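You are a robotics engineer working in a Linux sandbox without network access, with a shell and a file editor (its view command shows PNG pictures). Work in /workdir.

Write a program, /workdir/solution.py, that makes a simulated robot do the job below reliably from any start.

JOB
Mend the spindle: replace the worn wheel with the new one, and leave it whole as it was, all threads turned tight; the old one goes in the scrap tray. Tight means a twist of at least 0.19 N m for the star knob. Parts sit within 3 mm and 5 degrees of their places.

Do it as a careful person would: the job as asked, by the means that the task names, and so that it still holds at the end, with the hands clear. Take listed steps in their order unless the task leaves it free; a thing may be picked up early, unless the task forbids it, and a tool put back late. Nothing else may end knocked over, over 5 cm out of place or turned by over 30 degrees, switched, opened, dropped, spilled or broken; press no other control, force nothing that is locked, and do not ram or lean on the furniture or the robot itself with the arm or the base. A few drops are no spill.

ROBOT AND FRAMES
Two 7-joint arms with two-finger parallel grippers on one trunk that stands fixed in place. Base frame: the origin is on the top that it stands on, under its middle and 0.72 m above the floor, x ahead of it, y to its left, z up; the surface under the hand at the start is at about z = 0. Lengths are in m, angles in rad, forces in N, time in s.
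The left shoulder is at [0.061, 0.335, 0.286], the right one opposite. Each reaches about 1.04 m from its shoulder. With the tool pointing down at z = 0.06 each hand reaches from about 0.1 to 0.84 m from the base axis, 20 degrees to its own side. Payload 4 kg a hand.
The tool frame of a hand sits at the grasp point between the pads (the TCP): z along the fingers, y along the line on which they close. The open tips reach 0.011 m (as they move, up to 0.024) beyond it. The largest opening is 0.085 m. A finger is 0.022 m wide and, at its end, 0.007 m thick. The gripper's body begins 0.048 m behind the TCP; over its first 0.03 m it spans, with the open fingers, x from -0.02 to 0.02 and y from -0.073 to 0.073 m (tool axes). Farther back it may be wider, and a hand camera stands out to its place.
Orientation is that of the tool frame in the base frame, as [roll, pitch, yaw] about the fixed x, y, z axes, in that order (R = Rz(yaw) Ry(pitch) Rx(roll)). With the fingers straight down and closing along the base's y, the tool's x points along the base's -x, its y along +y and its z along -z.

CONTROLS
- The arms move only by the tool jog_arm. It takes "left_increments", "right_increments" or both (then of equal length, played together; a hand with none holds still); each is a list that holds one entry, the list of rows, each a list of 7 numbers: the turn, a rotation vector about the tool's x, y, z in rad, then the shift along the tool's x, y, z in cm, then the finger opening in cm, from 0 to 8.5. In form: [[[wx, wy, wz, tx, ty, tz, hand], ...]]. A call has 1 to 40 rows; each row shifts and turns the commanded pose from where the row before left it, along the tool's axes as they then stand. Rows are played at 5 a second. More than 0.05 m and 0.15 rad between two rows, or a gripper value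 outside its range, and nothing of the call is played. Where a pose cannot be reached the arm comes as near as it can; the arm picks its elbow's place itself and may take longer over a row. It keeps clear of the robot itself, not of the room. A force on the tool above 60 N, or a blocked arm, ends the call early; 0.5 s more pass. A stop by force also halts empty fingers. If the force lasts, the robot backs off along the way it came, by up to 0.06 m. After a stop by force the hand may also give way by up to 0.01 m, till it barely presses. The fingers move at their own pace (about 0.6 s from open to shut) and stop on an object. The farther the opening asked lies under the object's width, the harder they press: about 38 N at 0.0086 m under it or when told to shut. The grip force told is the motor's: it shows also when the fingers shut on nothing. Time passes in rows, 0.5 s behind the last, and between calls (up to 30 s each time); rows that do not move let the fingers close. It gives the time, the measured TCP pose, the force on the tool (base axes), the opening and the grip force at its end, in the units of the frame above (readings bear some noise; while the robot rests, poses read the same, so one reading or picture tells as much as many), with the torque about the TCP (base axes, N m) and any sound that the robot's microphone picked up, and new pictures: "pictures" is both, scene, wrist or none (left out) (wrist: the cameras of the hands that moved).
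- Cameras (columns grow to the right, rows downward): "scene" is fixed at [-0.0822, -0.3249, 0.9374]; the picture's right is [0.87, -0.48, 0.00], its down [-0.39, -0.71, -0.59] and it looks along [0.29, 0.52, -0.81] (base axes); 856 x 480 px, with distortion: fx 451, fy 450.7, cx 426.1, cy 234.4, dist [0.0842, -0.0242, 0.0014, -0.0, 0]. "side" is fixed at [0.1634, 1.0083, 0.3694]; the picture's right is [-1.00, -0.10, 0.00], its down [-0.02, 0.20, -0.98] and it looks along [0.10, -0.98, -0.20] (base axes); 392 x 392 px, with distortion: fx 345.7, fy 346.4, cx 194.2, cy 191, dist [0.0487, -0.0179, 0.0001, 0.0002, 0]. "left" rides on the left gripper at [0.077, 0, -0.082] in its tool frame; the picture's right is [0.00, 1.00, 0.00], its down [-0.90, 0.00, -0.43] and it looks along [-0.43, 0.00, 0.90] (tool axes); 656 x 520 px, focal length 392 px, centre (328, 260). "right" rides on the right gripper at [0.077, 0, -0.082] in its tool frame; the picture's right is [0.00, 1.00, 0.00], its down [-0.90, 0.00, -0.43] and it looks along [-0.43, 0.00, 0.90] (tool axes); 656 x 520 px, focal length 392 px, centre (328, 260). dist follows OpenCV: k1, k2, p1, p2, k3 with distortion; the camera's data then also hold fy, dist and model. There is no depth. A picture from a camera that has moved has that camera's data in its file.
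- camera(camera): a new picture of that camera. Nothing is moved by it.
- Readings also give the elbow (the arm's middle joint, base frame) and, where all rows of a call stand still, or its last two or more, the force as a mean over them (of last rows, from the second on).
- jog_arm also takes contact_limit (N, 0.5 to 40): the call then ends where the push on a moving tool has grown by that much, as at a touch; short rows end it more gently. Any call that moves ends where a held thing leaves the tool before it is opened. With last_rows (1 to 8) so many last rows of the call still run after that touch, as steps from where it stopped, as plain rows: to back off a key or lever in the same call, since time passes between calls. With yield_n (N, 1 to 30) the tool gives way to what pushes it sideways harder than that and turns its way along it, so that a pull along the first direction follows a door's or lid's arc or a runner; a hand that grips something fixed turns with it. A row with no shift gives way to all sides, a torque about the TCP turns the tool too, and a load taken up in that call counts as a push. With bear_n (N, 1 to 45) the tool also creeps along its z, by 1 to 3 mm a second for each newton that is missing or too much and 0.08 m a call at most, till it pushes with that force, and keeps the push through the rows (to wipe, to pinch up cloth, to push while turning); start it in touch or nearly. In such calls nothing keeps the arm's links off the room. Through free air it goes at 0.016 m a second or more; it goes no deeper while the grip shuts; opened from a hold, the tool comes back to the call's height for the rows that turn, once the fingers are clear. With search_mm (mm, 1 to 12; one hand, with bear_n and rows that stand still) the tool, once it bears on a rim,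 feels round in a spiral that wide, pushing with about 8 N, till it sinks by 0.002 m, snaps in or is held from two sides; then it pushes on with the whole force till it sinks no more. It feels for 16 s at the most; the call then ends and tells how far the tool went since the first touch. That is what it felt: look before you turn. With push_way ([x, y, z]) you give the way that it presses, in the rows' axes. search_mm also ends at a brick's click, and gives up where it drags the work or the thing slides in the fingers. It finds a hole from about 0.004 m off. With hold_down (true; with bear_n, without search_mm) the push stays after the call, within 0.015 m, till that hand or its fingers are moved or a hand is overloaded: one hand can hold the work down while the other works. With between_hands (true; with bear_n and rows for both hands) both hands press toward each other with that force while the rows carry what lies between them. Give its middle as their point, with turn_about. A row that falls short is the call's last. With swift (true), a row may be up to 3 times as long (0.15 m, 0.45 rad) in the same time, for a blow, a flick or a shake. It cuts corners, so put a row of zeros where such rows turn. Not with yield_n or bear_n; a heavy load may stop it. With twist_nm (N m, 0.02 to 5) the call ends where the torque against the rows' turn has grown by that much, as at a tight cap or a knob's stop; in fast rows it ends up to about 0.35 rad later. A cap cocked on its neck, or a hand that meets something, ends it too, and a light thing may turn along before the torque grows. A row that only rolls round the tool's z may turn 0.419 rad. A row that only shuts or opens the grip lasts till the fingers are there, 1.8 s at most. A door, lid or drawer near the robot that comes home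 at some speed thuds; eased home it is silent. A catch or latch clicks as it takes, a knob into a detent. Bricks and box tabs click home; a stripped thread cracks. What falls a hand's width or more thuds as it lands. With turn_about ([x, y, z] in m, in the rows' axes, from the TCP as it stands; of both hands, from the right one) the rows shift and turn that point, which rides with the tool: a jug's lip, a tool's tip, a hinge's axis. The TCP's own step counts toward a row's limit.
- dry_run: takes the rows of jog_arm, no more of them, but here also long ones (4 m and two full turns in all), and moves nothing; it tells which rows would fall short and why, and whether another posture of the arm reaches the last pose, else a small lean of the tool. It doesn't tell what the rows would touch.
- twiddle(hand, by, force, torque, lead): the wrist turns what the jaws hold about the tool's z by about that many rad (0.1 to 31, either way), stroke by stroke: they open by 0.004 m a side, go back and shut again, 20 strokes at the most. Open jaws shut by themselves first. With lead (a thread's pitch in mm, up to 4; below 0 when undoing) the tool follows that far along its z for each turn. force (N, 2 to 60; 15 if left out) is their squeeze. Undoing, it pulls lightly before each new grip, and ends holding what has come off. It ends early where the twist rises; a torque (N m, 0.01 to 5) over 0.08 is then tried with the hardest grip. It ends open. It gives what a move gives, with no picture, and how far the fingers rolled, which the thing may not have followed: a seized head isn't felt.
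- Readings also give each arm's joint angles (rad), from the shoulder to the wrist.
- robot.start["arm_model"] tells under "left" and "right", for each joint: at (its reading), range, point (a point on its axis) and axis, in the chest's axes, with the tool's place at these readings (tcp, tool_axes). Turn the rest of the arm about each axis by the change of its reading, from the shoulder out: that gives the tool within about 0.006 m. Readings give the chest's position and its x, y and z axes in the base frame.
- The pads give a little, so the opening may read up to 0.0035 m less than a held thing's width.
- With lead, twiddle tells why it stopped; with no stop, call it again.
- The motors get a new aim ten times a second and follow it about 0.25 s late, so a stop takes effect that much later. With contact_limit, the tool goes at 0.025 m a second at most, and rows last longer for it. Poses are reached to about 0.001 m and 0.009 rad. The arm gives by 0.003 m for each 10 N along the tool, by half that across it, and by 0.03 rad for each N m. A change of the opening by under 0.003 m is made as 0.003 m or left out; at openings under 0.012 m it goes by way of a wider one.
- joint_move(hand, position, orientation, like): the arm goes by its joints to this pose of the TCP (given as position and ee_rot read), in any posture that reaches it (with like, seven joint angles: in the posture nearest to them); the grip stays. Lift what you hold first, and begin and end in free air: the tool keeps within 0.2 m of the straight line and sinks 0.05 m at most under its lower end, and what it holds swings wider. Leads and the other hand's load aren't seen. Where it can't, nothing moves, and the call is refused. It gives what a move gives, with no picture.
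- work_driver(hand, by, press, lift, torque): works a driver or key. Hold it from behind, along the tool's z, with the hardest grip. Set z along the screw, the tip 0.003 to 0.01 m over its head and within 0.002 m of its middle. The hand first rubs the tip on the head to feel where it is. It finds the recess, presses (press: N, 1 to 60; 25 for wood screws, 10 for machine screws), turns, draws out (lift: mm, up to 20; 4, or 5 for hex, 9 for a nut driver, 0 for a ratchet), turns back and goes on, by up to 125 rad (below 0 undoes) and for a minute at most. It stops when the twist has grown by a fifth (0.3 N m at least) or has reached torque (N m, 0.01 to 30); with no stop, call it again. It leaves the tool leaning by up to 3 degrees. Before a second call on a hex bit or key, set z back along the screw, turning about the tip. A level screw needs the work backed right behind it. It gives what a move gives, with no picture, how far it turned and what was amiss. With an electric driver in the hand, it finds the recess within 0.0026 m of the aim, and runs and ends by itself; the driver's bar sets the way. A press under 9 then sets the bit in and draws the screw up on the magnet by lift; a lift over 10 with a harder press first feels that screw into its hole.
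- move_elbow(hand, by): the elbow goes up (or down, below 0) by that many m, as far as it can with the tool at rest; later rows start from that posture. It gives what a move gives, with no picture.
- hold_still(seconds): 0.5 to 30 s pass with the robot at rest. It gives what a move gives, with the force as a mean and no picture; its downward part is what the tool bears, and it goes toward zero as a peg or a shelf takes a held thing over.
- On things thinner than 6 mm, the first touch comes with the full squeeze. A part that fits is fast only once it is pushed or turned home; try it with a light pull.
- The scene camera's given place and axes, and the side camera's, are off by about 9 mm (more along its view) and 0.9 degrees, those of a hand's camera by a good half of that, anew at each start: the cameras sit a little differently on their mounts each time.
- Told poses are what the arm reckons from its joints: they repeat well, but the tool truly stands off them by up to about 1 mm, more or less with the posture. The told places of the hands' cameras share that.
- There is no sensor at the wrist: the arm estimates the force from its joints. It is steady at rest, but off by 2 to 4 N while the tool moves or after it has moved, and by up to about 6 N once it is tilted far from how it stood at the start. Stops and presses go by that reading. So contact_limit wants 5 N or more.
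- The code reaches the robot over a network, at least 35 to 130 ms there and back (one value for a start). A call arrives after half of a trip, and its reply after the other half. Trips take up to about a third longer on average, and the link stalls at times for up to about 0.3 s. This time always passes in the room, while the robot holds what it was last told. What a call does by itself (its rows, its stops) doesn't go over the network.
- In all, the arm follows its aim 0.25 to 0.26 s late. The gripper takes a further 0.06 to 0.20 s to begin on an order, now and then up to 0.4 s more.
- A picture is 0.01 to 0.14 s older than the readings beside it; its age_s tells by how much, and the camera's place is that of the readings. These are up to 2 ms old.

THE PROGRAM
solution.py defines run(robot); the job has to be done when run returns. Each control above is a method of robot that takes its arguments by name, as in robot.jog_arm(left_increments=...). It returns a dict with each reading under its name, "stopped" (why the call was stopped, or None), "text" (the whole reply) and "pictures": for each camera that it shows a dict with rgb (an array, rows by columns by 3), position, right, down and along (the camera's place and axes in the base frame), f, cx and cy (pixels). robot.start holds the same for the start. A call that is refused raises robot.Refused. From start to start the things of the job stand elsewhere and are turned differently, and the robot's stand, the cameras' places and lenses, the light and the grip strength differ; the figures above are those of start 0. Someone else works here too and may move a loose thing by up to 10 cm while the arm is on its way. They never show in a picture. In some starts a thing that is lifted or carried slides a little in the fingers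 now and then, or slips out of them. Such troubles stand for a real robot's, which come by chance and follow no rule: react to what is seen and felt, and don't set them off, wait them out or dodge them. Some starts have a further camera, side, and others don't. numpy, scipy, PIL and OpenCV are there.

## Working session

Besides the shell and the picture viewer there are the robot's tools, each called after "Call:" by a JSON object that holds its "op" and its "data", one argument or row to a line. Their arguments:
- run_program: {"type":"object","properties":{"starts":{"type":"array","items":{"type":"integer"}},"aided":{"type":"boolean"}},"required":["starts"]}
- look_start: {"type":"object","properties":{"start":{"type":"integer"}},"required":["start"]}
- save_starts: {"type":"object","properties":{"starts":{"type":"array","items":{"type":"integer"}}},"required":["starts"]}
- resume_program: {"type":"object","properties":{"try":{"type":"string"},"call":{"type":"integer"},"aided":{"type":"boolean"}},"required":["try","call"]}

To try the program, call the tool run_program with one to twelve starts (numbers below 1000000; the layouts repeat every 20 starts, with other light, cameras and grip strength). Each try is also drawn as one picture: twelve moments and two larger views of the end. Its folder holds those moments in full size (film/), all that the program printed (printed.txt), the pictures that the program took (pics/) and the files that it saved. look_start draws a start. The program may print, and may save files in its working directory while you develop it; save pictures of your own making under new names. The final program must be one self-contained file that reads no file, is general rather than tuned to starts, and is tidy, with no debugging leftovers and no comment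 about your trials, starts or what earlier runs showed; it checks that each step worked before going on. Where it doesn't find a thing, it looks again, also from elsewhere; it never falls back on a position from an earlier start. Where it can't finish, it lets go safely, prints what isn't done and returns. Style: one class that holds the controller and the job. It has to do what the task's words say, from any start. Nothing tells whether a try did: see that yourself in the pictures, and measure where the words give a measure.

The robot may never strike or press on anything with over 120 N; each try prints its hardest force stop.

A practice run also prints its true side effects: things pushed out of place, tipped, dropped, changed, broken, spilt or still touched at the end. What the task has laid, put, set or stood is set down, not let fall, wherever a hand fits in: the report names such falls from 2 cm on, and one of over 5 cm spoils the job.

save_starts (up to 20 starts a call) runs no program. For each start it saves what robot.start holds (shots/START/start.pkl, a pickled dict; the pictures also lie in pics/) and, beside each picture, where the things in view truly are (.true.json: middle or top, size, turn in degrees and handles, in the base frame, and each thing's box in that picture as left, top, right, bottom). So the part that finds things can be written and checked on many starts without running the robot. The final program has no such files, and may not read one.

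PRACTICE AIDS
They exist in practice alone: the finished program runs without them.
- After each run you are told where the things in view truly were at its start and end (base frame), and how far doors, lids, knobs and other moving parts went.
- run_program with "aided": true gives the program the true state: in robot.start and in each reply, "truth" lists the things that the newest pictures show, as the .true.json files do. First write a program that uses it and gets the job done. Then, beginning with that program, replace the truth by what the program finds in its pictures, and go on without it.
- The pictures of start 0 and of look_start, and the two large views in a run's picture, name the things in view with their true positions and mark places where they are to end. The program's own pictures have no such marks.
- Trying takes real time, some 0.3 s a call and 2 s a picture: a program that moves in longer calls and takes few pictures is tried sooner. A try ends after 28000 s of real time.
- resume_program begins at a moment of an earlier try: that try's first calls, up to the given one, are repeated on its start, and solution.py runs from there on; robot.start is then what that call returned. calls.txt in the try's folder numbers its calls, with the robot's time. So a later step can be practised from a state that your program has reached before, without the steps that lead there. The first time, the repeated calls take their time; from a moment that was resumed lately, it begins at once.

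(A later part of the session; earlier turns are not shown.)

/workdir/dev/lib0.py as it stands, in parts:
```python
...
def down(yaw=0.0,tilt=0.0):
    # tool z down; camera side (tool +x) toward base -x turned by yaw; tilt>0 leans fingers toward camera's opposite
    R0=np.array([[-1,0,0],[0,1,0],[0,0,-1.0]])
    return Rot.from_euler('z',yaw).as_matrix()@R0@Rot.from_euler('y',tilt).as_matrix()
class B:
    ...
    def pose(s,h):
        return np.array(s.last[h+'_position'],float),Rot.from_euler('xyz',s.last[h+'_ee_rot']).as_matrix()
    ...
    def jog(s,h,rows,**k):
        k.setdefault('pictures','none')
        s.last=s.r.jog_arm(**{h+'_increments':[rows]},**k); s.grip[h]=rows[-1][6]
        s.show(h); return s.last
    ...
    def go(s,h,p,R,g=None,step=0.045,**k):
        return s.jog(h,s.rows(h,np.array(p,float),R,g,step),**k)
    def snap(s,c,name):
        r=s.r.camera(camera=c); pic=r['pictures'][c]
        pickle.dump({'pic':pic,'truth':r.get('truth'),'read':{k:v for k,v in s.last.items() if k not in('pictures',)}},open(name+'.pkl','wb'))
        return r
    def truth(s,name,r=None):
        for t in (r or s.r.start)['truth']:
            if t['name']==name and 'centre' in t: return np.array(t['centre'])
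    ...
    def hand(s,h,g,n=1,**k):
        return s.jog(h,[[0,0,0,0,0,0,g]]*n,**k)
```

```bash
cd /workdir; d=$(ls -d runs/* | tail -1); echo $d; cat $d/printed.txt | grep -v keys | cut -c1-420; ls $d/pics | grep png | xargs
```

```text
runs/006_start0
t=311.1 right p=[0.1525, 0.2301, 0.1708] rot=[3.138, 0.0, -2.136] F=[0.1, -1.5, 2.8] T=[0.16, 0.11, 0.11] w=0.0852 gf=0.0 stop=None
t=312.5 right p=[0.1542, 0.2294, 0.0789] rot=[3.138, -0.002, -2.141] F=[-0.6, 0.4, 2.0] T=[-0.08, -0.03, 0.22] w=0.0852 gf=0.0 stop=None
t=313.9 right p=[0.1544, 0.2303, 0.0307] rot=[3.138, -0.002, -2.147] F=[-0.5, 0.4, 1.6] T=[-0.1, 0.13, 0.11] w=0.0852 gf=0.0 stop=None
t=315.3 right p=[0.1547, 0.2302, 0.0308] rot=[-3.138, -0.001, -2.147] F=[-0.3, 0.6, 0.9] T=[-0.11, 0.2, 0.09] w=0.0533 gf=37.8 stop=None
t=316.6 right p=[0.1533, 0.2298, 0.1511] rot=[3.138, 0.003, -2.136] F=[-0.2, 0.3, 0.5] T=[0.01, 0.0, 0.12] w=0.0533 gf=38.0 stop=None
   TRUTH new wheel [0.153, 0.23, 0.138] yaw 78.0 tilt 0 [0.12, 0.156]
t=318.8 right p=[0.1946, 0.0702, 0.1496] rot=[3.138, 0.0, -2.644] F=[-1.2, 0.4, 1.8] T=[0.05, -0.06, 0.09] w=0.0533 gf=37.5 stop=None
t=320.8 right p=[0.1949, 0.0687, 0.127] rot=[-3.138, 0.002, -2.644] F=[1.0, 0.8, -1.3] T=[0.0, 0.32, 0.1] w=0.0533 gf=37.7 stop=None
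t=324.6 right p=[0.1938, 0.0699, 0.0588] rot=[-3.138, 0.0, -2.642] F=[-0.1, -0.3, 2.1] T=[0.15, 0.17, 0.15] w=0.0533 gf=37.5 stop=stopped in row 16 (right hand): the force on the tool changed by as much as was asked; the commanded pose now lies on the row's line, as far along as the tool got
   TRUTH new wheel [0.193, 0.07, 0.046] yaw 49.0 tilt 0 [0.028, 0.064]
t=326.3 right p=[0.1933, 0.0712, 0.0589] rot=[-3.138, 0.0, -2.642] F=[0.0, -0.1, 1.7] T=[0.18, 0.12, 0.12] w=0.0756 gf=0.2 stop=None
t=327.6 right p=[0.1936, 0.0708, 0.1506] rot=[-3.14, 0.002, -2.642] F=[0.3, 0.4, 2.2] T=[0.0, 0.28, 0.12] w=0.0756 gf=0.1 stop=None
   TRUTH new wheel [0.193, 0.07, 0.046] yaw 49.0 tilt 0 [0.028, 0.064]
t=329.3 right p=[0.3297, 0.0697, 0.1491] rot=[3.137, -0.003, -2.642] F=[-1.8, 2.5, 2.3] T=[-0.39, -0.13, 0.11] w=0.0456 gf=0.1 stop=None
t=330.3 right p=[0.3292, 0.07, 0.0602] rot=[3.138, -0.003, -2.642] F=[-0.6, 1.2, 2.6] T=[0.02, -0.04, 0.15] w=0.0456 gf=0.1 stop=None
t=331.6 right p=[0.3294, 0.07, 0.029] rot=[-3.138, 0.002, -2.642] F=[-2.0, 1.4, 3.3] T=[-0.07, -0.19, 0.11] w=0.0456 gf=0.1 stop=None
t=333.0 right p=[0.3299, 0.0698, 0.0295] rot=[-3.14, 0.002, -2.634] F=[-2.3, 0.6, 2.6] T=[0.06, -0.22, 0.03] w=0.03 gf=37.9 stop=None
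t=334.3 right p=[0.3296, 0.0704, 0.1501] rot=[-3.138, 0.0, -2.641] F=[-0.4, 0.2, 1.4] T=[-0.02, 0.14, 0.04] w=0.03 gf=37.7 stop=None
t=335.7 right p=[0.1924, 0.0729, 0.1501] rot=[-3.138, 0.002, -2.641] F=[-1.0, 0.2, 1.8] T=[0.07, -0.1, 0.06] w=0.03 gf=38.1 stop=None
   TRUTH clamping flange [0.192, 0.073, 0.127] yaw -90.0 tilt 0 [0.121, 0.134]
t=337.0 right p=[0.1932, 0.0719, 0.128] rot=[3.138, -0.006, -2.643] F=[-0.3, -1.1, 1.5] T=[0.33, 0.14, 0.17] w=0.03 gf=38.1 stop=None
t=339.3 right p=[0.1932, 0.0703, 0.0934] rot=[3.136, 0.001, -2.642] F=[-1.3, 0.1, 3.1] T=[-0.13, -0.12, 0.07] w=0.03 gf=38.0 stop=stopped in row 9 (right hand): the force on the tool changed by as much as was asked; the commanded pose now lies on the row's line, as far along as the tool got
   TRUTH clamping flange [0.193, 0.07, 0.071] yaw -90.0 tilt 0 [0.064, 0.077]
t=340.6 right p=[0.1929, 0.0717, 0.0933] rot=[3.136, 0.0, -2.642] F=[-1.2, 0.2, 2.1] T=[0.03, -0.03, 0.06] w=0.0451 gf=0.1 stop=None
t=341.7 right p=[0.1931, 0.0724, 0.1506] rot=[-3.142, 0.007, -2.643] F=[0.1, 1.1, 1.4] T=[-0.05, 0.13, 0.02] w=0.0451 gf=0.1 stop=None
   TRUTH clamping flange [0.193, 0.07, 0.071] yaw -90.0 tilt 0 [0.064, 0.077]
t=343.4 right p=[0.33, -0.031, 0.15] rot=[-3.138, 0.0, -3.138] F=[0.7, 0.3, 1.4] T=[0.03, 0.2, 0.04] w=0.06 gf=0.1 stop=None
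t=344.3 right p=[0.329, -0.0295, 0.0695] rot=[-3.137, -0.002, 3.136] F=[0.4, 1.7, 2.5] T=[-0.19, 0.08, -0.02] w=0.06 gf=0.1 stop=None
t=345.9 right p=[0.3309, -0.0302, 0.0336] rot=[3.14, 0.0, -3.138] F=[-1.6, -1.2, 2.5] T=[0.23, -0.16, 0.11] w=0.06 gf=0.1 stop=None
t=347.2 right p=[0.331, -0.03, 0.0346] rot=[3.14, 0.0, -3.138] F=[-1.1, -0.7, 2.7] T=[0.16, -0.14, 0.06] w=0.0408 gf=37.4 stop=None
t=348.4 right p=[0.3298, -0.0305, 0.1596] rot=[-3.14, 0.002, 3.136] F=[-1.8, -2.1, 2.5] T=[0.38, -0.08, 0.02] w=0.0408 gf=37.1 stop=None
t=349.7 right p=[0.1929, 0.0702, 0.1608] rot=[3.138, 0.002, -3.139] F=[0.4, -0.1, 1.1] T=[0.26, 0.11, -0.06] w=0.0408 gf=37.3 stop=None
   TRUTH star knob [0.192, 0.07, 0.139] yaw -92.0 tilt 0 [0.126, 0.152]
t=351.0 right p=[0.1922, 0.0693, 0.1318] rot=[-3.138, -0.005, -3.14] F=[-1.3, -0.6, 0.7] T=[0.24, -0.01, -0.02] w=0.0408 gf=37.1 stop=None
t=352.4 right p=[0.1937, 0.07, 0.1223] rot=[3.141, -0.002, -3.14] F=[0.6, 1.2, 1.3] T=[-0.12, 0.12, 0.04] w=0.0408 gf=37.1 stop=stopped in row 4 (right hand): the force on the tool changed by as much as was asked; the commanded pose now lies on the row's line, as far along as the tool got
   TRUTH star knob [0.193, 0.07, 0.101] yaw -92.0 tilt 0 [0.088, 0.114]
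twiddle {'by': 6.28, 'lead': 1.75, 'force': 20, 'torque': 0.3}
t=375.0 right p=[0.1931, 0.0699, 0.1215] rot=[-3.142, -0.005, 0.0] F=[0.2, -1.0, 2.3] T=[0.19, 0.09, -0.02] w=0.0607 gf=0.1 stop=None
   TEXT: ['fingers rolled: 6.283', 'strokes: 3']
   TRUTH star knob [0.193, 0.07, 0.099] yaw -92.0 tilt 0 [0.086, 0.112]
twiddle {'by': 6.28, 'lead': 1.75, 'force': 20, 'torque': 0.3}
t=407.9 right p=[0.1932, 0.0701, 0.12] rot=[3.134, -0.009, 0.004] F=[2.4, 0.6, 2.2] T=[-0.01, 0.52, 0.16] w=0.0607 gf=0.0 stop=None
   TEXT: ['fingers rolled: 6.283', 'strokes: 4']
   TRUTH star knob [0.193, 0.07, 0.097] yaw -93.0 tilt 0 [0.084, 0.11]
twiddle {'by': 6.28, 'lead': 1.75, 'force': 20, 'torque': 0.3}
t=440.5 right p=[0.193, 0.0702, 0.1185] rot=[3.137, -0.009, 0.003] F=[-0.4, 1.1, 1.7] T=[-0.12, 0.08, -0.03] w=0.0607 gf=0.1 stop=None
   TEXT: ['fingers rolled: 6.283', 'strokes: 4']
   TRUTH star knob [0.193, 0.07, 0.095] yaw -93.0 tilt 0 [0.082, 0.108]
twiddle {'by': 6.28, 'lead': 1.75, 'force': 20, 'torque': 0.3}
t=473.6 right p=[0.1934, 0.0704, 0.1174] rot=[3.115, -0.014, -0.002] F=[-0.1, 0.6, 3.3] T=[0.04, 0.15, 0.02] w=0.0607 gf=0.0 stop=None
   TEXT: ['fingers rolled: 6.283', 'strokes: 4']
   TRUTH star knob [0.193, 0.07, 0.094] yaw -93.0 tilt 0 [0.081, 0.107]
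twiddle {'by': 6.28, 'lead': 1.75, 'force': 20, 'torque': 0.3}
t=507.6 right p=[0.1926, 0.0706, 0.1159] rot=[3.117, -0.016, -0.002] F=[-0.5, 1.3, 3.7] T=[-0.13, 0.11, 0.09] w=0.0607 gf=0.0 stop=None
   TEXT: ['fingers rolled: 6.283', 'strokes: 4']
   TRUTH star knob [0.193, 0.07, 0.092] yaw -95.0 tilt 0 [0.079, 0.105]
twiddle {'by': 6.28, 'lead': 1.75, 'force': 20, 'torque': 0.3}
t=538.3 right p=[0.1932, 0.0699, 0.1138] rot=[3.138, -0.03, -0.901] F=[-0.6, -1.5, 0.3] T=[0.31, 0.1, 0.11] w=0.0605 gf=0.0 stop=the twist at the wrist rose to the torque asked for
   TEXT: ['fingers rolled: 4.555', 'strokes: 4']
   TRUTH star knob [0.193, 0.07, 0.091] yaw -32.0 tilt 0 [0.078, 0.104]
101_right.png 103_right.png 106_right.png 108_right.png 110_right.png 113_right.png 117_right.png 118_right.png 125_right.png 126_right.png 129_right.png 132_right.png 133_right.png 141_right.png 142_right.png 145_right.png 148_right.png 151_right.png 154_right.png 157_right.png 160_right.png 163_right.png
```

```bash
cd /workdir; tail -3 runs/006_start0/calls.txt; cat > dev/e6.py <<'E'
def run(robot):
    b=B(robot)
    h='right'
    def still():
        b.last=robot.hold_still(seconds=1.0); l=b.last
        tr=[t for t in robot.camera(camera=h)['truth'] if t['name']=='star knob'][0]
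        print('  still yaw %.3f'%l[h+'_ee_rot'][2],'T',l[h+'_torque'],'F',l[h+'_contact_force'],'w',l[h+'_grip_width'],'knob',tr['yaw'],tr['centre'][2],[x for x in l['text'].split('\n') if not x.startswith(('left_','right','time_s','chest'))])
    still()
    b.jog(h,[[0,0,-0.3,0,0,0,6]]*2); still()
    b.jog(h,[[0,0,0.05,0,0,0,6]]*2); still()
    b.hand(h,2.5,2); still()
    for i in range(14):
        b.last=robot.jog_arm(right_increments=[[[0,0,0.05,0,0,0,2.5]]],pictures='none'); print(b.last['right_torque'],b.last['stopped'],b.last.get('sound')); still()
    b.hand(h,6,2); still()
E
cat dev/lib0.py dev/e6.py > solution.py
```

```text
137 507.6 s camera
138 538.3 s twiddle
139 538.4 s camera
```

Call:
{"op": "resume_program", "data": {
  "try": "006_start0",
  "call": 138,
  "aided": true
}}

```text
start 0: the program ran to its end; ended at 586 s after 56 calls; force stops 0; side effects: none; picture: runs/007_start0/film.png
truly, at the start (base frame, m): spacer ring middle [0.193, 0.07, 0.024], turned -90.0 degrees; new wheel middle [0.154, 0.23, 0.018], turned 78.0 degrees; clamping flange middle [0.193, 0.07, 0.071], turned -90.0 degrees; star knob middle [0.193, 0.07, 0.091], turned -90.0 degrees; worn wheel middle [0.193, 0.07, 0.046], turned -90.0 degrees; scrap tray top [0.218, -0.15, 0.004], turned -90.0 degrees; leaflet middle [0.515, 0.013, 0.133], turned -94.0 degrees; scrap tray middle [0.218, -0.15, 0.013], turned -90.0 degrees
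truly, at the end (base frame, m): spacer ring middle [0.193, 0.07, 0.024], turned -90.0 degrees; new wheel middle [0.193, 0.07, 0.046], turned 49.0 degrees; clamping flange middle [0.193, 0.07, 0.071], turned -90.0 degrees; star knob middle [0.193, 0.07, 0.091], turned -32.0 degrees; worn wheel middle [0.235, -0.14, 0.022], turned -90.0 degrees; scrap tray middle [0.218, -0.15, 0.013], turned -90.0 degrees; leaflet middle [0.515, 0.013, 0.133], turned -94.0 degrees
] rot=[3.12, -0.023, -0.302] F=[0.6, 1.5, 3.7] T=[-0.13, 0.13, 0.0] w=0.0605 gf=0.1 stop=None
  still yaw -0.302 T [-0.2, 0.01, 0.05] F [-0.2, 2.0, 3.2] w 0.0605 knob -32.0 0.091 []
t=543.6 right p=[0.1929, 0.0707, 0.1142] rot=[3.126, -0.022, -0.405] F=[0.2, 1.3, 2.3] T=[-0.16, 0.06, -0.03] w=0.0605 gf=0.0 stop=None
  still yaw -0.403 T [-0.11, 0.1, -0.03] F [0.4, 1.0, 2.1] w 0.0605 knob -32.0 0.091 []
t=546.5 right p=[0.1928, 0.0703, 0.114] rot=[3.126, -0.022, -0.403] F=[0.3, 0.7, 2.4] T=[-0.08, 0.1, -0.04] w=0.0403 gf=37.8 stop=None
  still yaw -0.403 T [-0.09, 0.09, -0.02] F [0.4, 0.7, 2.4] w 0.0403 knob -32.0 0.091 []
[0.03, 0.13, 0.64] None None
  still yaw -0.429 T [0.06, 0.15, 0.62] F [0.5, 0.4, 1.9] w 0.0408 knob -32.0 0.091 []
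[0.03, 0.23, 0.56] None None
  still yaw -0.485 T [0.0, 0.23, 0.49] F [0.7, -0.3, 3.1] w 0.0408 knob -32.0 0.091 []
[0.03, 0.04, 0.5] None None
  still yaw -0.536 T [0.06, 0.04, 0.5] F [-1.1, 1.1, 3.0] w 0.0408 knob -32.0 0.091 []
[-0.05, 0.09, 0.44] None None
  still yaw -0.592 T [-0.07, 0.15, 0.42] F [0.1, 0.9, 4.1] w 0.0408 knob -32.0 0.091 []
[-0.09, 0.01, 0.39] None None
  still yaw -0.644 T [-0.1, 0.02, 0.35] F [-0.1, 0.8, 3.5] w 0.0408 knob -32.0 0.091 []
[-0.01, 0.03, 0.3] None None
  still yaw -0.694 T [0.01, 0.04, 0.26] F [0.0, 1.0, 2.6] w 0.0403 knob -32.0 0.091 []
[-0.01, -0.01, 0.19] None None
  still yaw -0.752 T [-0.03, -0.02, 0.15] F [0.4, 0.6, 2.1] w 0.0401 knob -32.0 0.091 []
[-0.17, 0.11, 0.48] None None
  still yaw -0.792 T [-0.16, 0.12, 0.43] F [0.3, 2.3, 2.9] w 0.0396 knob -32.0 0.091 []
[-0.11, -0.07, 0.69] None None
  still yaw -0.829 T [-0.09, -0.09, 0.64] F [-4.2, 4.2, 2.4] w 0.0396 knob -32.0 0.091 []
[-0.12, 0.11, 0.84] None None
  still yaw -0.881 T [-0.07, 0.11, 0.81] F [-2.8, 2.6, 3.1] w 0.0401 knob -32.0 0.091 []
[-0.06, 0.01, 0.79] None None
  still yaw -0.934 T [-0.07, 0.02, 0.81] F [-1.2, -1.5, 3.6] w 0.0403 knob -32.0 0.091 []
[-0.02, 0.07, 0.75] None None
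  still yaw -0.981 T [-0.05, 0.04, 0.74] F [-1.5, -1.4, 2.9] w 0.0408 knob -32.0 0.091 []
[-0.1, 0.17, 0.73] None None
  still yaw -1.033 T [-0.09, 0.2, 0.71] F [0.3, 1.8, 1.1] w 0.0408 knob -32.0 0.091 []
[-0.28, 0.25, 0.58] None None
  still yaw -1.089 T [-0.32, 0.29, 0.56] F [1.4, 0.9, 1.3] w 0.0408 knob -32.0 0.091 []
t=584.7 right p=[0.1934, 0.0703, 0.1135] rot=[-3.14, -0.026, -1.098] F=[0.4, 1.7, 1.8] T=[-0.18, 0.07, 0.17] w=0.06 gf=0.0 stop=None
  still yaw -1.098 T [-0.18, 0.08, 0.16] F [0.4, 1.7, 1.8] w 0.06 knob -32.0 0.091 []
```

```bash
cd /workdir; d=$(ls -d runs/* | tail -1); echo $d; cat $d/printed.txt | grep -v keys | cut -c1-420
```

```text
runs/007_start0
  still yaw -0.901 T [0.3, 0.07, 0.11] F [-0.6, -1.4, 0.4] w 0.0605 knob -32.0 0.091 []
t=541.0 right p=[0.1931, 0.0707, 0.1148] rot=[3.12, -0.023, -0.302] F=[0.6, 1.5, 3.7] T=[-0.13, 0.13, 0.0] w=0.0605 gf=0.1 stop=None
  still yaw -0.302 T [-0.2, 0.01, 0.05] F [-0.2, 2.0, 3.2] w 0.0605 knob -32.0 0.091 []
t=543.6 right p=[0.1929, 0.0707, 0.1142] rot=[3.126, -0.022, -0.405] F=[0.2, 1.3, 2.3] T=[-0.16, 0.06, -0.03] w=0.0605 gf=0.0 stop=None
  still yaw -0.403 T [-0.11, 0.1, -0.03] F [0.4, 1.0, 2.1] w 0.0605 knob -32.0 0.091 []
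t=546.5 right p=[0.1928, 0.0703, 0.114] rot=[3.126, -0.022, -0.403] F=[0.3, 0.7, 2.4] T=[-0.08, 0.1, -0.04] w=0.0403 gf=37.8 stop=None
  still yaw -0.403 T [-0.09, 0.09, -0.02] F [0.4, 0.7, 2.4] w 0.0403 knob -32.0 0.091 []
[0.03, 0.13, 0.64] None None
  still yaw -0.429 T [0.06, 0.15, 0.62] F [0.5, 0.4, 1.9] w 0.0408 knob -32.0 0.091 []
[0.03, 0.23, 0.56] None None
  still yaw -0.485 T [0.0, 0.23, 0.49] F [0.7, -0.3, 3.1] w 0.0408 knob -32.0 0.091 []
[0.03, 0.04, 0.5] None None
  still yaw -0.536 T [0.06, 0.04, 0.5] F [-1.1, 1.1, 3.0] w 0.0408 knob -32.0 0.091 []
[-0.05, 0.09, 0.44] None None
  still yaw -0.592 T [-0.07, 0.15, 0.42] F [0.1, 0.9, 4.1] w 0.0408 knob -32.0 0.091 []
[-0.09, 0.01, 0.39] None None
  still yaw -0.644 T [-0.1, 0.02, 0.35] F [-0.1, 0.8, 3.5] w 0.0408 knob -32.0 0.091 []
[-0.01, 0.03, 0.3] None None
  still yaw -0.694 T [0.01, 0.04, 0.26] F [0.0, 1.0, 2.6] w 0.0403 knob -32.0 0.091 []
[-0.01, -0.01, 0.19] None None
  still yaw -0.752 T [-0.03, -0.02, 0.15] F [0.4, 0.6, 2.1] w 0.0401 knob -32.0 0.091 []
[-0.17, 0.11, 0.48] None None
  still yaw -0.792 T [-0.16, 0.12, 0.43] F [0.3, 2.3, 2.9] w 0.0396 knob -32.0 0.091 []
[-0.11, -0.07, 0.69] None None
  still yaw -0.829 T [-0.09, -0.09, 0.64] F [-4.2, 4.2, 2.4] w 0.0396 knob -32.0 0.091 []
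[-0.12, 0.11, 0.84] None None
  still yaw -0.881 T [-0.07, 0.11, 0.81] F [-2.8, 2.6, 3.1] w 0.0401 knob -32.0 0.091 []
[-0.06, 0.01, 0.79] None None
  still yaw -0.934 T [-0.07, 0.02, 0.81] F [-1.2, -1.5, 3.6] w 0.0403 knob -32.0 0.091 []
[-0.02, 0.07, 0.75] None None
  still yaw -0.981 T [-0.05, 0.04, 0.74] F [-1.5, -1.4, 2.9] w 0.0408 knob -32.0 0.091 []
[-0.1, 0.17, 0.73] None None
  still yaw -1.033 T [-0.09, 0.2, 0.71] F [0.3, 1.8, 1.1] w 0.0408 knob -32.0 0.091 []
[-0.28, 0.25, 0.58] None None
  still yaw -1.089 T [-0.32, 0.29, 0.56] F [1.4, 0.9, 1.3] w 0.0408 knob -32.0 0.091 []
t=584.7 right p=[0.1934, 0.0703, 0.1135] rot=[-3.14, -0.026, -1.098] F=[0.4, 1.7, 1.8] T=[-0.18, 0.07, 0.17] w=0.06 gf=0.0 stop=None
  still yaw -1.098 T [-0.18, 0.08, 0.16] F [0.4, 1.7, 1.8] w 0.06 knob -32.0 0.091 []
```

```bash
cd /workdir; cat > dev/e7.py <<'E'
def run(robot):
    b=B(robot)
    h='right'
    def still():
        b.last=robot.hold_still(seconds=0.5); l=b.last
        tr=[t for t in robot.camera(camera=h)['truth'] if t['name']=='star knob'][0]
        print('  still yaw %.3f'%l[h+'_ee_rot'][2],'Tz',l[h+'_torque'][2],'w',l[h+'_grip_width'],'knob',tr['yaw'],tr['centre'][2],[x for x in l['text'].split('\n') if not x.startswith(('left_','right','time_s','chest'))])
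    if robot.start['time_s']<1:
        S=b.truth('star knob'); S[2]=0
        b.go(h,S+[0,0,0.3],down())
        b.go(h,S+[0,0,0.14],down(),g=6.0)
        b.go(h,S+[0,0,0.112],down(),step=0.015)
    else:
        b.jog(h,[[0,0,-0.3,0,0,0,6]]*3)
    b.jog(h,[[0,0,-0.05,0,0,0,6]]*2); still()
    b.hand(h,2.5,2); still()
    for i in range(16):
        b.last=robot.jog_arm(right_increments=[[[0,0,-0.01 if i<12 else -0.1,0,0,0,2.5]]],pictures='none'); still()
    print('forward')
    for i in range(8):
        b.last=robot.jog_arm(right_increments=[[[0,0,0.05,0,0,0,2.5]]],pictures='none'); still()
    for i in range(14):
        b.last=robot.jog_arm(right_increments=[[[0,0,0.015,0,0,0,2.5]]],pictures='none'); still()
    print('back')
    for i in range(16):
        b.last=robot.jog_arm(right_increments=[[[0,0,-0.015,0,0,0,2.5]]],pictures='none'); still()
    b.hand(h,6,2); still()
E
cat dev/lib0.py dev/e7.py > solution.py
```

```text
(no output)
```

Call:
{"op": "resume_program", "data": {
  "try": "006_start0",
  "call": 138,
  "aided": true
}}

```text
start 0: the program ran to its end; ended at 649 s after 172 calls; force stops 0; side effects: none; picture: runs/008_start0/film.png
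truly, at the start (base frame, m): spacer ring middle [0.193, 0.07, 0.024], turned -90.0 degrees; new wheel middle [0.154, 0.23, 0.018], turned 78.0 degrees; clamping flange middle [0.193, 0.07, 0.071], turned -90.0 degrees; star knob middle [0.193, 0.07, 0.091], turned -90.0 degrees; worn wheel middle [0.193, 0.07, 0.046], turned -90.0 degrees; scrap tray top [0.218, -0.15, 0.004], turned -90.0 degrees; leaflet middle [0.515, 0.013, 0.133], turned -94.0 degrees; scrap tray middle [0.218, -0.15, 0.013], turned -90.0 degrees
truly, at the end (base frame, m): spacer ring middle [0.193, 0.07, 0.024], turned -90.0 degrees; new wheel middle [0.193, 0.07, 0.046], turned 49.0 degrees; clamping flange middle [0.193, 0.07, 0.071], turned -90.0 degrees; star knob middle [0.193, 0.07, 0.091], turned -29.0 degrees; worn wheel middle [0.235, -0.14, 0.022], turned -90.0 degrees; scrap tray top [0.218, -0.15, 0.004], turned -90.0 degrees; scrap tray middle [0.218, -0.15, 0.013], turned -90.0 degrees; leaflet middle [0.515, 0.013, 0.133], turned -94.0 degrees
2 w 0.0396 knob -26.0 0.091 []
  still yaw 0.412 Tz -0.13 w 0.0396 knob -20.0 0.091 []
  still yaw 0.506 Tz -0.05 w 0.0396 knob -15.0 0.091 []
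  still yaw 0.618 Tz 0.0 w 0.0396 knob -9.0 0.091 []
forward
  still yaw 0.573 Tz 0.23 w 0.0396 knob -11.0 0.091 []
  still yaw 0.524 Tz 0.24 w 0.0396 knob -14.0 0.091 []
  still yaw 0.476 Tz 0.35 w 0.0396 knob -17.0 0.091 []
  still yaw 0.429 Tz 0.31 w 0.0396 knob -20.0 0.091 []
  still yaw 0.375 Tz 0.32 w 0.0396 knob -23.0 0.091 []
  still yaw 0.327 Tz 0.36 w 0.0396 knob -26.0 0.091 []
  still yaw 0.276 Tz 0.34 w 0.0396 knob -29.0 0.091 []
  still yaw 0.223 Tz 0.32 w 0.0396 knob -31.0 0.091 []
  still yaw 0.218 Tz 0.45 w 0.0396 knob -32.0 0.091 []
  still yaw 0.209 Tz 0.75 w 0.0401 knob -32.0 0.091 []
  still yaw 0.199 Tz 0.77 w 0.0401 knob -32.0 0.091 []
  still yaw 0.185 Tz 0.91 w 0.0401 knob -32.0 0.091 []
  still yaw 0.166 Tz 0.75 w 0.0403 knob -32.0 0.091 []
  still yaw 0.154 Tz 0.76 w 0.0403 knob -32.0 0.091 []
  still yaw 0.131 Tz 0.59 w 0.0403 knob -32.0 0.091 []
  still yaw 0.117 Tz 0.64 w 0.0403 knob -32.0 0.091 []
  still yaw 0.099 Tz 0.48 w 0.0408 knob -32.0 0.091 []
  still yaw 0.087 Tz 0.53 w 0.0408 knob -32.0 0.091 []
  still yaw 0.068 Tz 0.51 w 0.0408 knob -32.0 0.091 []
  still yaw 0.053 Tz 0.5 w 0.0408 knob -32.0 0.091 []
  still yaw 0.044 Tz 0.56 w 0.0408 knob -32.0 0.091 []
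  still yaw 0.022 Tz 0.46 w 0.0408 knob -32.0 0.091 []
back
  still yaw 0.025 Tz 0.01 w 0.0408 knob -32.0 0.091 []
  still yaw 0.026 Tz -0.18 w 0.0408 knob -32.0 0.091 []
  still yaw 0.042 Tz -0.31 w 0.0408 knob -31.0 0.091 []
  still yaw 0.059 Tz -0.21 w 0.0408 knob -30.0 0.091 []
  still yaw 0.072 Tz -0.31 w 0.0408 knob -29.0 0.091 []
  still yaw 0.091 Tz -0.26 w 0.0408 knob -29.0 0.091 []
  still yaw 0.098 Tz -0.31 w 0.0408 knob -29.0 0.091 []
  still yaw 0.115 Tz -0.34 w 0.0408 knob -29.0 0.091 []
  still yaw 0.133 Tz -0.3 w 0.0408 knob -29.0 0.091 []
  still yaw 0.148 Tz -0.26 w 0.0408 knob -29.0 0.091 []
  still yaw 0.159 Tz -0.22 w 0.0408 knob -29.0 0.091 []
  still yaw 0.180 Tz -0.17 w 0.0403 knob -29.0 0.091 []
  still yaw 0.194 Tz -0.15 w 0.0403 knob -29.0 0.091 []
  still yaw 0.211 Tz -0.04 w 0.0403 knob -29.0 0.091 []
  still yaw 0.227 Tz -0.02 w 0.0401 knob -29.0 0.091 []
  still yaw 0.243 Tz -0.05 w 0.0401 knob -29.0 0.091 []
t=648.1 right p=[0.1934, 0.0704, 0.1135] rot=[3.119, -0.007, 0.252] F=[-0.1, 1.9, 4.3] T=[-0.14, 0.05, -0.03] w=0.06 gf=0.0 stop=None
  still yaw 0.252 Tz -0.02 w 0.06 knob -29.0 0.091 []
```

Call:
{"op": "run_program", "data": {
  "starts": [0],
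  "aided": true
}}

```text
start 0: the program ran to its end; ended at 113 s after 174 calls; force stops 0; side effects: none; picture: runs/009_start0/film.png
truly, at the start (base frame, m): spacer ring middle [0.193, 0.07, 0.024], turned -90.0 degrees; new wheel middle [0.154, 0.23, 0.018], turned 78.0 degrees; clamping flange middle [0.193, 0.07, 0.071], turned -90.0 degrees; star knob middle [0.193, 0.07, 0.091], turned -90.0 degrees; worn wheel middle [0.193, 0.07, 0.046], turned -90.0 degrees; scrap tray top [0.218, -0.15, 0.004], turned -90.0 degrees; leaflet middle [0.515, 0.013, 0.133], turned -94.0 degrees; scrap tray middle [0.218, -0.15, 0.013], turned -90.0 degrees
truly, at the end (base frame, m): spacer ring middle [0.193, 0.07, 0.024], turned -90.0 degrees; new wheel middle [0.154, 0.23, 0.018], turned 78.0 degrees; clamping flange middle [0.193, 0.07, 0.071], turned -90.0 degrees; star knob middle [0.193, 0.07, 0.091], turned -80.0 degrees; worn wheel middle [0.193, 0.07, 0.046], turned -90.0 degrees; scrap tray top [0.218, -0.15, 0.004], turned -90.0 degrees; scrap tray middle [0.218, -0.15, 0.013], turned -90.0 degrees; leaflet middle [0.515, 0.013, 0.133], turned -94.0 degrees
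.733 Tz -0.11 w 0.0396 knob -80.0 0.091 []
  still yaw -2.627 Tz -0.11 w 0.0396 knob -74.0 0.091 []
  still yaw -2.524 Tz 0.04 w 0.0396 knob -68.0 0.091 []
forward
  still yaw -2.562 Tz 0.27 w 0.0396 knob -71.0 0.091 []
  still yaw -2.616 Tz 0.24 w 0.0396 knob -74.0 0.091 []
  still yaw -2.662 Tz 0.32 w 0.0396 knob -76.0 0.091 []
  still yaw -2.710 Tz 0.36 w 0.0396 knob -79.0 0.091 []
  still yaw -2.759 Tz 0.35 w 0.0396 knob -82.0 0.091 []
  still yaw -2.808 Tz 0.43 w 0.0396 knob -85.0 0.091 []
  still yaw -2.864 Tz 0.38 w 0.0396 knob -88.0 0.091 []
  still yaw -2.906 Tz 0.44 w 0.0396 knob -90.0 0.091 []
  still yaw -2.909 Tz 0.87 w 0.0401 knob -90.0 0.091 []
  still yaw -2.922 Tz 0.99 w 0.0401 knob -90.0 0.091 []
  still yaw -2.941 Tz 0.91 w 0.0401 knob -90.0 0.091 []
  still yaw -2.953 Tz 0.92 w 0.0401 knob -90.0 0.091 []
  still yaw -2.974 Tz 0.79 w 0.0403 knob -90.0 0.091 []
  still yaw -2.990 Tz 0.76 w 0.0403 knob -90.0 0.091 []
  still yaw -3.005 Tz 0.7 w 0.0403 knob -90.0 0.091 []
  still yaw -3.019 Tz 0.76 w 0.0408 knob -90.0 0.091 []
  still yaw -3.037 Tz 0.76 w 0.0408 knob -90.0 0.091 []
  still yaw -3.054 Tz 0.74 w 0.0408 knob -90.0 0.091 []
  still yaw -3.068 Tz 0.68 w 0.0408 knob -90.0 0.091 []
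  still yaw -3.086 Tz 0.61 w 0.0408 knob -90.0 0.091 []
  still yaw -3.096 Tz 0.58 w 0.0408 knob -90.0 0.091 []
  still yaw -3.117 Tz 0.59 w 0.0408 knob -90.0 0.091 []
back
  still yaw -3.117 Tz 0.13 w 0.0408 knob -90.0 0.091 []
  still yaw -3.114 Tz -0.16 w 0.0408 knob -90.0 0.091 []
  still yaw -3.098 Tz -0.23 w 0.0408 knob -89.0 0.091 []
  still yaw -3.080 Tz -0.15 w 0.0408 knob -88.0 0.091 []
  still yaw -3.066 Tz -0.16 w 0.0408 knob -88.0 0.091 []
  still yaw -3.051 Tz -0.25 w 0.0408 knob -87.0 0.091 []
  still yaw -3.039 Tz -0.19 w 0.0408 knob -87.0 0.091 []
  still yaw -3.025 Tz -0.16 w 0.0408 knob -86.0 0.091 []
  still yaw -3.009 Tz -0.19 w 0.0408 knob -85.0 0.091 []
  still yaw -2.992 Tz -0.2 w 0.0408 knob -85.0 0.091 []
  still yaw -2.974 Tz -0.17 w 0.0408 knob -84.0 0.091 []
  still yaw -2.962 Tz -0.2 w 0.0408 knob -83.0 0.091 []
  still yaw -2.944 Tz -0.09 w 0.0408 knob -82.0 0.091 []
  still yaw -2.929 Tz -0.07 w 0.0408 knob -82.0 0.091 []
  still yaw -2.920 Tz -0.12 w 0.0408 knob -81.0 0.091 []
  still yaw -2.895 Tz -0.09 w 0.0408 knob -80.0 0.091 []
t=112.0 right p=[0.1928, 0.0698, 0.1117] rot=[3.135, -0.004, -2.895] F=[0.1, -0.5, 1.8] T=[0.23, 0.12, 0.19] w=0.0595 gf=0.0 stop=None
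  still yaw -2.895 Tz 0.17 w 0.0595 knob -80.0 0.091 []
```

```bash
cd /workdir; paste <(grep -v '^t=' runs/008*/printed.txt | cut -c9-70) <(grep -v '^t=' runs/009*/printed.txt | cut -c9-70) | sed 's/\[\]//g; s/0.091//g'
```

```text
yaw 0.096 Tz 0.1 w 0.0605 knob -32.0  	yaw -3.038 Tz 0.01 w 0.06 knob -90.0  
yaw 0.098 Tz 0.14 w 0.0408 knob -32.0  	yaw -3.037 Tz 0.03 w 0.0408 knob -90.0  
yaw 0.101 Tz -0.04 w 0.0408 knob -32.0  	yaw -3.035 Tz -0.2 w 0.0408 knob -90.0  
yaw 0.112 Tz -0.09 w 0.0408 knob -32.0  	yaw -3.026 Tz -0.25 w 0.0408 knob -90.0  
yaw 0.122 Tz -0.07 w 0.0403 knob -32.0  	yaw -3.018 Tz -0.25 w 0.0408 knob -90.0  
yaw 0.135 Tz -0.1 w 0.0403 knob -32.0  	yaw -3.007 Tz -0.17 w 0.0403 knob -90.0  
yaw 0.138 Tz -0.08 w 0.0403 knob -32.0  	yaw -2.995 Tz -0.15 w 0.0403 knob -90.0  
yaw 0.152 Tz 0.01 w 0.0403 knob -32.0  	yaw -2.983 Tz -0.15 w 0.0403 knob -90.0  
yaw 0.159 Tz 0.07 w 0.0403 knob -32.0  	yaw -2.981 Tz -0.17 w 0.0403 knob -90.0  
yaw 0.173 Tz 0.02 w 0.0401 knob -32.0  	yaw -2.969 Tz -0.16 w 0.0403 knob -90.0  
yaw 0.183 Tz 0.04 w 0.0401 knob -32.0  	yaw -2.953 Tz -0.04 w 0.0403 knob -90.0  
yaw 0.190 Tz -0.01 w 0.0401 knob -32.0  	yaw -2.946 Tz -0.04 w 0.0401 knob -90.0  
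yaw 0.202 Tz -0.08 w 0.0401 knob -32.0  	yaw -2.938 Tz -0.03 w 0.0401 knob -90.0  
yaw 0.211 Tz -0.22 w 0.0401 knob -31.0  	yaw -2.927 Tz -0.04 w 0.0401 knob -90.0  
yaw 0.311 Tz -0.22 w 0.0396 knob -26.0  	yaw -2.828 Tz -0.18 w 0.0396 knob -86.0  
yaw 0.412 Tz -0.13 w 0.0396 knob -20.0  	yaw -2.733 Tz -0.11 w 0.0396 knob -80.0  
yaw 0.506 Tz -0.05 w 0.0396 knob -15.0  	yaw -2.627 Tz -0.11 w 0.0396 knob -74.0  
yaw 0.618 Tz 0.0 w 0.0396 knob -9.0  	yaw -2.524 Tz 0.04 w 0.0396 knob -68.0  
	
yaw 0.573 Tz 0.23 w 0.0396 knob -11.0  	yaw -2.562 Tz 0.27 w 0.0396 knob -71.0  
yaw 0.524 Tz 0.24 w 0.0396 knob -14.0  	yaw -2.616 Tz 0.24 w 0.0396 knob -74.0  
yaw 0.476 Tz 0.35 w 0.0396 knob -17.0  	yaw -2.662 Tz 0.32 w 0.0396 knob -76.0  
yaw 0.429 Tz 0.31 w 0.0396 knob -20.0  	yaw -2.710 Tz 0.36 w 0.0396 knob -79.0  
yaw 0.375 Tz 0.32 w 0.0396 knob -23.0  	yaw -2.759 Tz 0.35 w 0.0396 knob -82.0  
yaw 0.327 Tz 0.36 w 0.0396 knob -26.0  	yaw -2.808 Tz 0.43 w 0.0396 knob -85.0  
yaw 0.276 Tz 0.34 w 0.0396 knob -29.0  	yaw -2.864 Tz 0.38 w 0.0396 knob -88.0  
yaw 0.223 Tz 0.32 w 0.0396 knob -31.0  	yaw -2.906 Tz 0.44 w 0.0396 knob -90.0  
yaw 0.218 Tz 0.45 w 0.0396 knob -32.0  	yaw -2.909 Tz 0.87 w 0.0401 knob -90.0  
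yaw 0.209 Tz 0.75 w 0.0401 knob -32.0  	yaw -2.922 Tz 0.99 w 0.0401 knob -90.0  
yaw 0.199 Tz 0.77 w 0.0401 knob -32.0  	yaw -2.941 Tz 0.91 w 0.0401 knob -90.0  
yaw 0.185 Tz 0.91 w 0.0401 knob -32.0  	yaw -2.953 Tz 0.92 w 0.0401 knob -90.0  
yaw 0.166 Tz 0.75 w 0.0403 knob -32.0  	yaw -2.974 Tz 0.79 w 0.0403 knob -90.0  
yaw 0.154 Tz 0.76 w 0.0403 knob -32.0  	yaw -2.990 Tz 0.76 w 0.0403 knob -90.0  
yaw 0.131 Tz 0.59 w 0.0403 knob -32.0  	yaw -3.005 Tz 0.7 w 0.0403 knob -90.0  
yaw 0.117 Tz 0.64 w 0.0403 knob -32.0  	yaw -3.019 Tz 0.76 w 0.0408 knob -90.0  
yaw 0.099 Tz 0.48 w 0.0408 knob -32.0  	yaw -3.037 Tz 0.76 w 0.0408 knob -90.0  
yaw 0.087 Tz 0.53 w 0.0408 knob -32.0  	yaw -3.054 Tz 0.74 w 0.0408 knob -90.0  
yaw 0.068 Tz 0.51 w 0.0408 knob -32.0  	yaw -3.068 Tz 0.68 w 0.0408 knob -90.0  
yaw 0.053 Tz 0.5 w 0.0408 knob -32.0  	yaw -3.086 Tz 0.61 w 0.0408 knob -90.0  
yaw 0.044 Tz 0.56 w 0.0408 knob -32.0  	yaw -3.096 Tz 0.58 w 0.0408 knob -90.0  
yaw 0.022 Tz 0.46 w 0.0408 knob -32.0  	yaw -3.117 Tz 0.59 w 0.0408 knob -90.0  
	
yaw 0.025 Tz 0.01 w 0.0408 knob -32.0  	yaw -3.117 Tz 0.13 w 0.0408 knob -90.0  
yaw 0.026 Tz -0.18 w 0.0408 knob -32.0  	yaw -3.114 Tz -0.16 w 0.0408 knob -90.0  
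yaw 0.042 Tz -0.31 w 0.0408 knob -31.0  	yaw -3.098 Tz -0.23 w 0.0408 knob -89.0  
yaw 0.059 Tz -0.21 w 0.0408 knob -30.0  	yaw -3.080 Tz -0.15 w 0.0408 knob -88.0  
yaw 0.072 Tz -0.31 w 0.0408 knob -29.0  	yaw -3.066 Tz -0.16 w 0.0408 knob -88.0  
yaw  Tz -0.26 w 0.0408 knob -29.0  	yaw -3.051 Tz -0.25 w 0.0408 knob -87.0  
yaw 0.098 Tz -0.31 w 0.0408 knob -29.0  	yaw -3.039 Tz -0.19 w 0.0408 knob -87.0  
yaw 0.115 Tz -0.34 w 0.0408 knob -29.0  	yaw -3.025 Tz -0.16 w 0.0408 knob -86.0  
yaw 0.133 Tz -0.3 w 0.0408 knob -29.0  	yaw -3.009 Tz -0.19 w 0.0408 knob -85.0  
yaw 0.148 Tz -0.26 w 0.0408 knob -29.0  	yaw -2.992 Tz -0.2 w 0.0408 knob -85.0  
yaw 0.159 Tz -0.22 w 0.0408 knob -29.0  	yaw -2.974 Tz -0.17 w 0.0408 knob -84.0  
yaw 0.180 Tz -0.17 w 0.0403 knob -29.0  	yaw -2.962 Tz -0.2 w 0.0408 knob -83.0  
yaw 0.194 Tz -0.15 w 0.0403 knob -29.0  	yaw -2.944 Tz -0.09 w 0.0408 knob -82.0  
yaw 0.211 Tz -0.04 w 0.0403 knob -29.0  	yaw -2.929 Tz -0.07 w 0.0408 knob -82.0  
yaw 0.227 Tz -0.02 w 0.0401 knob -29.0  	yaw -2.920 Tz -0.12 w 0.0408 knob -81.0  
yaw 0.243 Tz -0.05 w 0.0401 knob -29.0  	yaw -2.895 Tz -0.09 w 0.0408 knob -80.0  
yaw 0.252 Tz -0.02 w 0.06 knob -29.0  	yaw -2.895 Tz 0.17 w 0.0595 knob -80.0  
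```

```bash
cd /workdir; python3 - <<'E'
import pickle,numpy as np
for i in range(20):
    s=pickle.load(open(f'shots/{i}/start.pkl','rb'))
    print(i,s['left_joint angles'],s['right_joint angles'],s['left_ee_rot'][2],s['right_ee_rot'][2])
E
cat > dev/e8.py <<'E'
def path(b,h,pts,yaw0,tilt0=0):
    rows=[];p0,R0=b.pose(h);y0,t0=yaw0,tilt0
    for p,y,t in pts:
        n=max(1,int(np.ceil(abs(y-y0)/1.5)))
        a=p0.copy()
        for k in range(1,n+1):
            q=a+(np.array(p)-a)*k/n; R=down(y0+(y-y0)*k/n,t0+(t-t0)*k/n)
            rows+=b.rows(h,q,R,step=9,rstep=9,frm=(p0,R0)); p0,R0=q,R
        y0,t0=y,t
    return rows
def run(robot):
    b=B(robot)
    W=b.truth('new wheel'); W[2]=0
    for h in('left','right'):
        p=b.pose(h)[0]; b.go(h,[p[0],p[1],0.42],down())
    sg={'left':1,'right':-1}
    for h in('left','right'):
        b.go(h,[0.36,0.52*sg[h],0.42],down(1.4*sg[h])); print(b.last[h+'_joint angles'],b.last[h+'_elbow'])
    b.snap('scene','scene0')
    if 'side' in robot.start['pictures']: b.snap('side','side0')
    print('wheel',W)
    for h in('right','left'):
        s=sg[h]
        for t in (0,0.3,-0.3,0.6,-0.6):
            out=''
            for y in np.arange(-1.5,4.8,0.52)*s:
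                R=down(y,t)
                pts=[([0.28,0.05*s,0.42],1.4*s,0),([0.28,0.05*s,0.2],y,0),(W+[0,0,0.16]-R[:,2]*0.02,y,t),(W+[0,0,0.03],y,t)]
                tx=robot.dry_run(**{h+'_increments':[path(b,h,pts,1.4*s)]})['text']
                out+='O' if 'every row' in tx else ('a' if 'another posture' in tx else '.')
            print(h,t,out)
    for h in('right','left'):
        s=sg[h]
        b.go(h,[0.24,0.05*s,0.42],down(0)); b.snap(h,h+'_a'); print(b.last[h+'_joint angles'])
        b.go(h,[0.30,0.05*s,0.42],down(0,0.4)); b.snap(h,h+'_b'); print(b.last[h+'_joint angles'])
        b.go(h,[0.36,0.52*s,0.42],down(1.4*s)); b.snap(h,h+'_c')
E
cat dev/lib0.py dev/e8.py > solution.py
```

```text
0 [0.18, 0.321, 0.681, 1.356, -0.199, 1.531, -2.66] [0.723, 0.323, -0.075, 1.401, 0.024, 1.417, 2.344] 3.142 3.14
1 [0.833, 0.648, 0.061, 1.005, -0.037, 1.485, 2.36] [0.798, 0.264, 1.421, 1.51, -0.26, 1.59, -2.527] -3.14 -3.14
2 [0.712, 0.297, 1.127, 1.761, -0.281, 1.264, -2.655] [0.824, 0.356, 0.017, 1.276, -0.005, 1.51, 2.335] 3.14 3.14
3 [0.204, 0.115, -0.447, 1.494, 0.051, 1.541, 2.496] [-0.641, 0.569, -1.279, 1.559, 0.55, 1.426, 2.464] 3.138 3.14
4 [0.15, 0.372, -0.497, 1.508, 0.182, 1.307, 2.473] [-0.562, 0.578, -1.25, 1.496, 0.548, 1.461, 2.443] -3.141 3.14
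5 [0.278, 0.454, -0.548, 1.159, 0.23, 1.587, 2.365] [2.171, -0.517, 1.3, 1.597, 0.497, 1.679, 2.292] 3.141 3.14
6 [0.314, 0.161, -0.384, 1.48, 0.059, 1.513, 2.447] [-0.789, 0.586, -1.477, 1.522, 0.585, 1.56, 2.466] 3.14 3.141
7 [-0.716, 0.524, -1.515, 1.733, 0.531, 1.403, 2.255] [-0.447, 0.571, -1.171, 1.407, 0.524, 1.499, 2.442] 3.14 3.14
8 [-0.03, 0.246, -0.565, 1.456, 0.131, 1.477, 2.609] [-0.166, 0.337, -0.798, 1.581, 0.246, 1.33, 2.48] 3.14 3.142
9 [0.307, 0.389, -0.38, 1.309, 0.141, 1.47, 2.464] [-0.703, 0.592, -1.468, 1.412, 0.59, 1.646, 2.443] -3.142 3.138
10 [0.73, 0.305, 1.281, 1.433, -0.291, 1.614, -2.616] [0.436, 0.216, -0.311, 1.485, 0.068, 1.449, 2.393] -3.141 3.141
11 [-0.105, 0.206, -0.588, 1.452, 0.113, 1.518, 2.662] [0.281, 0.152, -0.408, 1.477, 0.059, 1.525, 2.454] 3.141 3.14
12 [-0.471, 0.401, -1.269, 1.415, 0.38, 1.597, 2.377] [-0.262, 0.271, -0.846, 1.484, 0.204, 1.477, 2.555] -3.14 3.14
13 [0.375, 0.209, -0.361, 1.539, 0.075, 1.405, 2.4] [-0.689, 0.597, -1.431, 1.459, 0.59, 1.585, 2.436] 3.14 3.14
14 [-0.202, 0.23, -0.696, 1.593, 0.15, 1.372, 2.63] [-0.117, 0.328, -0.761, 1.51, 0.229, 1.395, 2.484] -3.142 3.141
15 [0.209, 0.417, -0.517, 1.401, 0.204, 1.377, 2.414] [1.997, -0.522, 1.239, 1.772, 0.49, 1.557, 2.328] 3.14 3.14
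16 [-0.532, 0.326, -1.183, 1.529, 0.304, 1.487, 2.484] [-0.094, 0.337, -0.75, 1.492, 0.23, 1.403, 2.475] -3.141 -3.141
17 [-0.01, 0.258, -0.562, 1.447, 0.138, 1.475, 2.594] [-0.143, 0.316, -0.794, 1.429, 0.223, 1.487, 2.496] 3.14 3.14
18 [0.047, 0.36, -0.625, 1.471, 0.213, 1.377, 2.459] [-0.475, 0.527, -1.143, 1.405, 0.476, 1.508, 2.499] 3.141 3.14
19 [-0.028, 0.337, -0.654, 1.546, 0.208, 1.33, 2.494] [-0.848, 0.62, -1.545, 1.569, 0.621, 1.557, 2.44] 3.14 3.14
```

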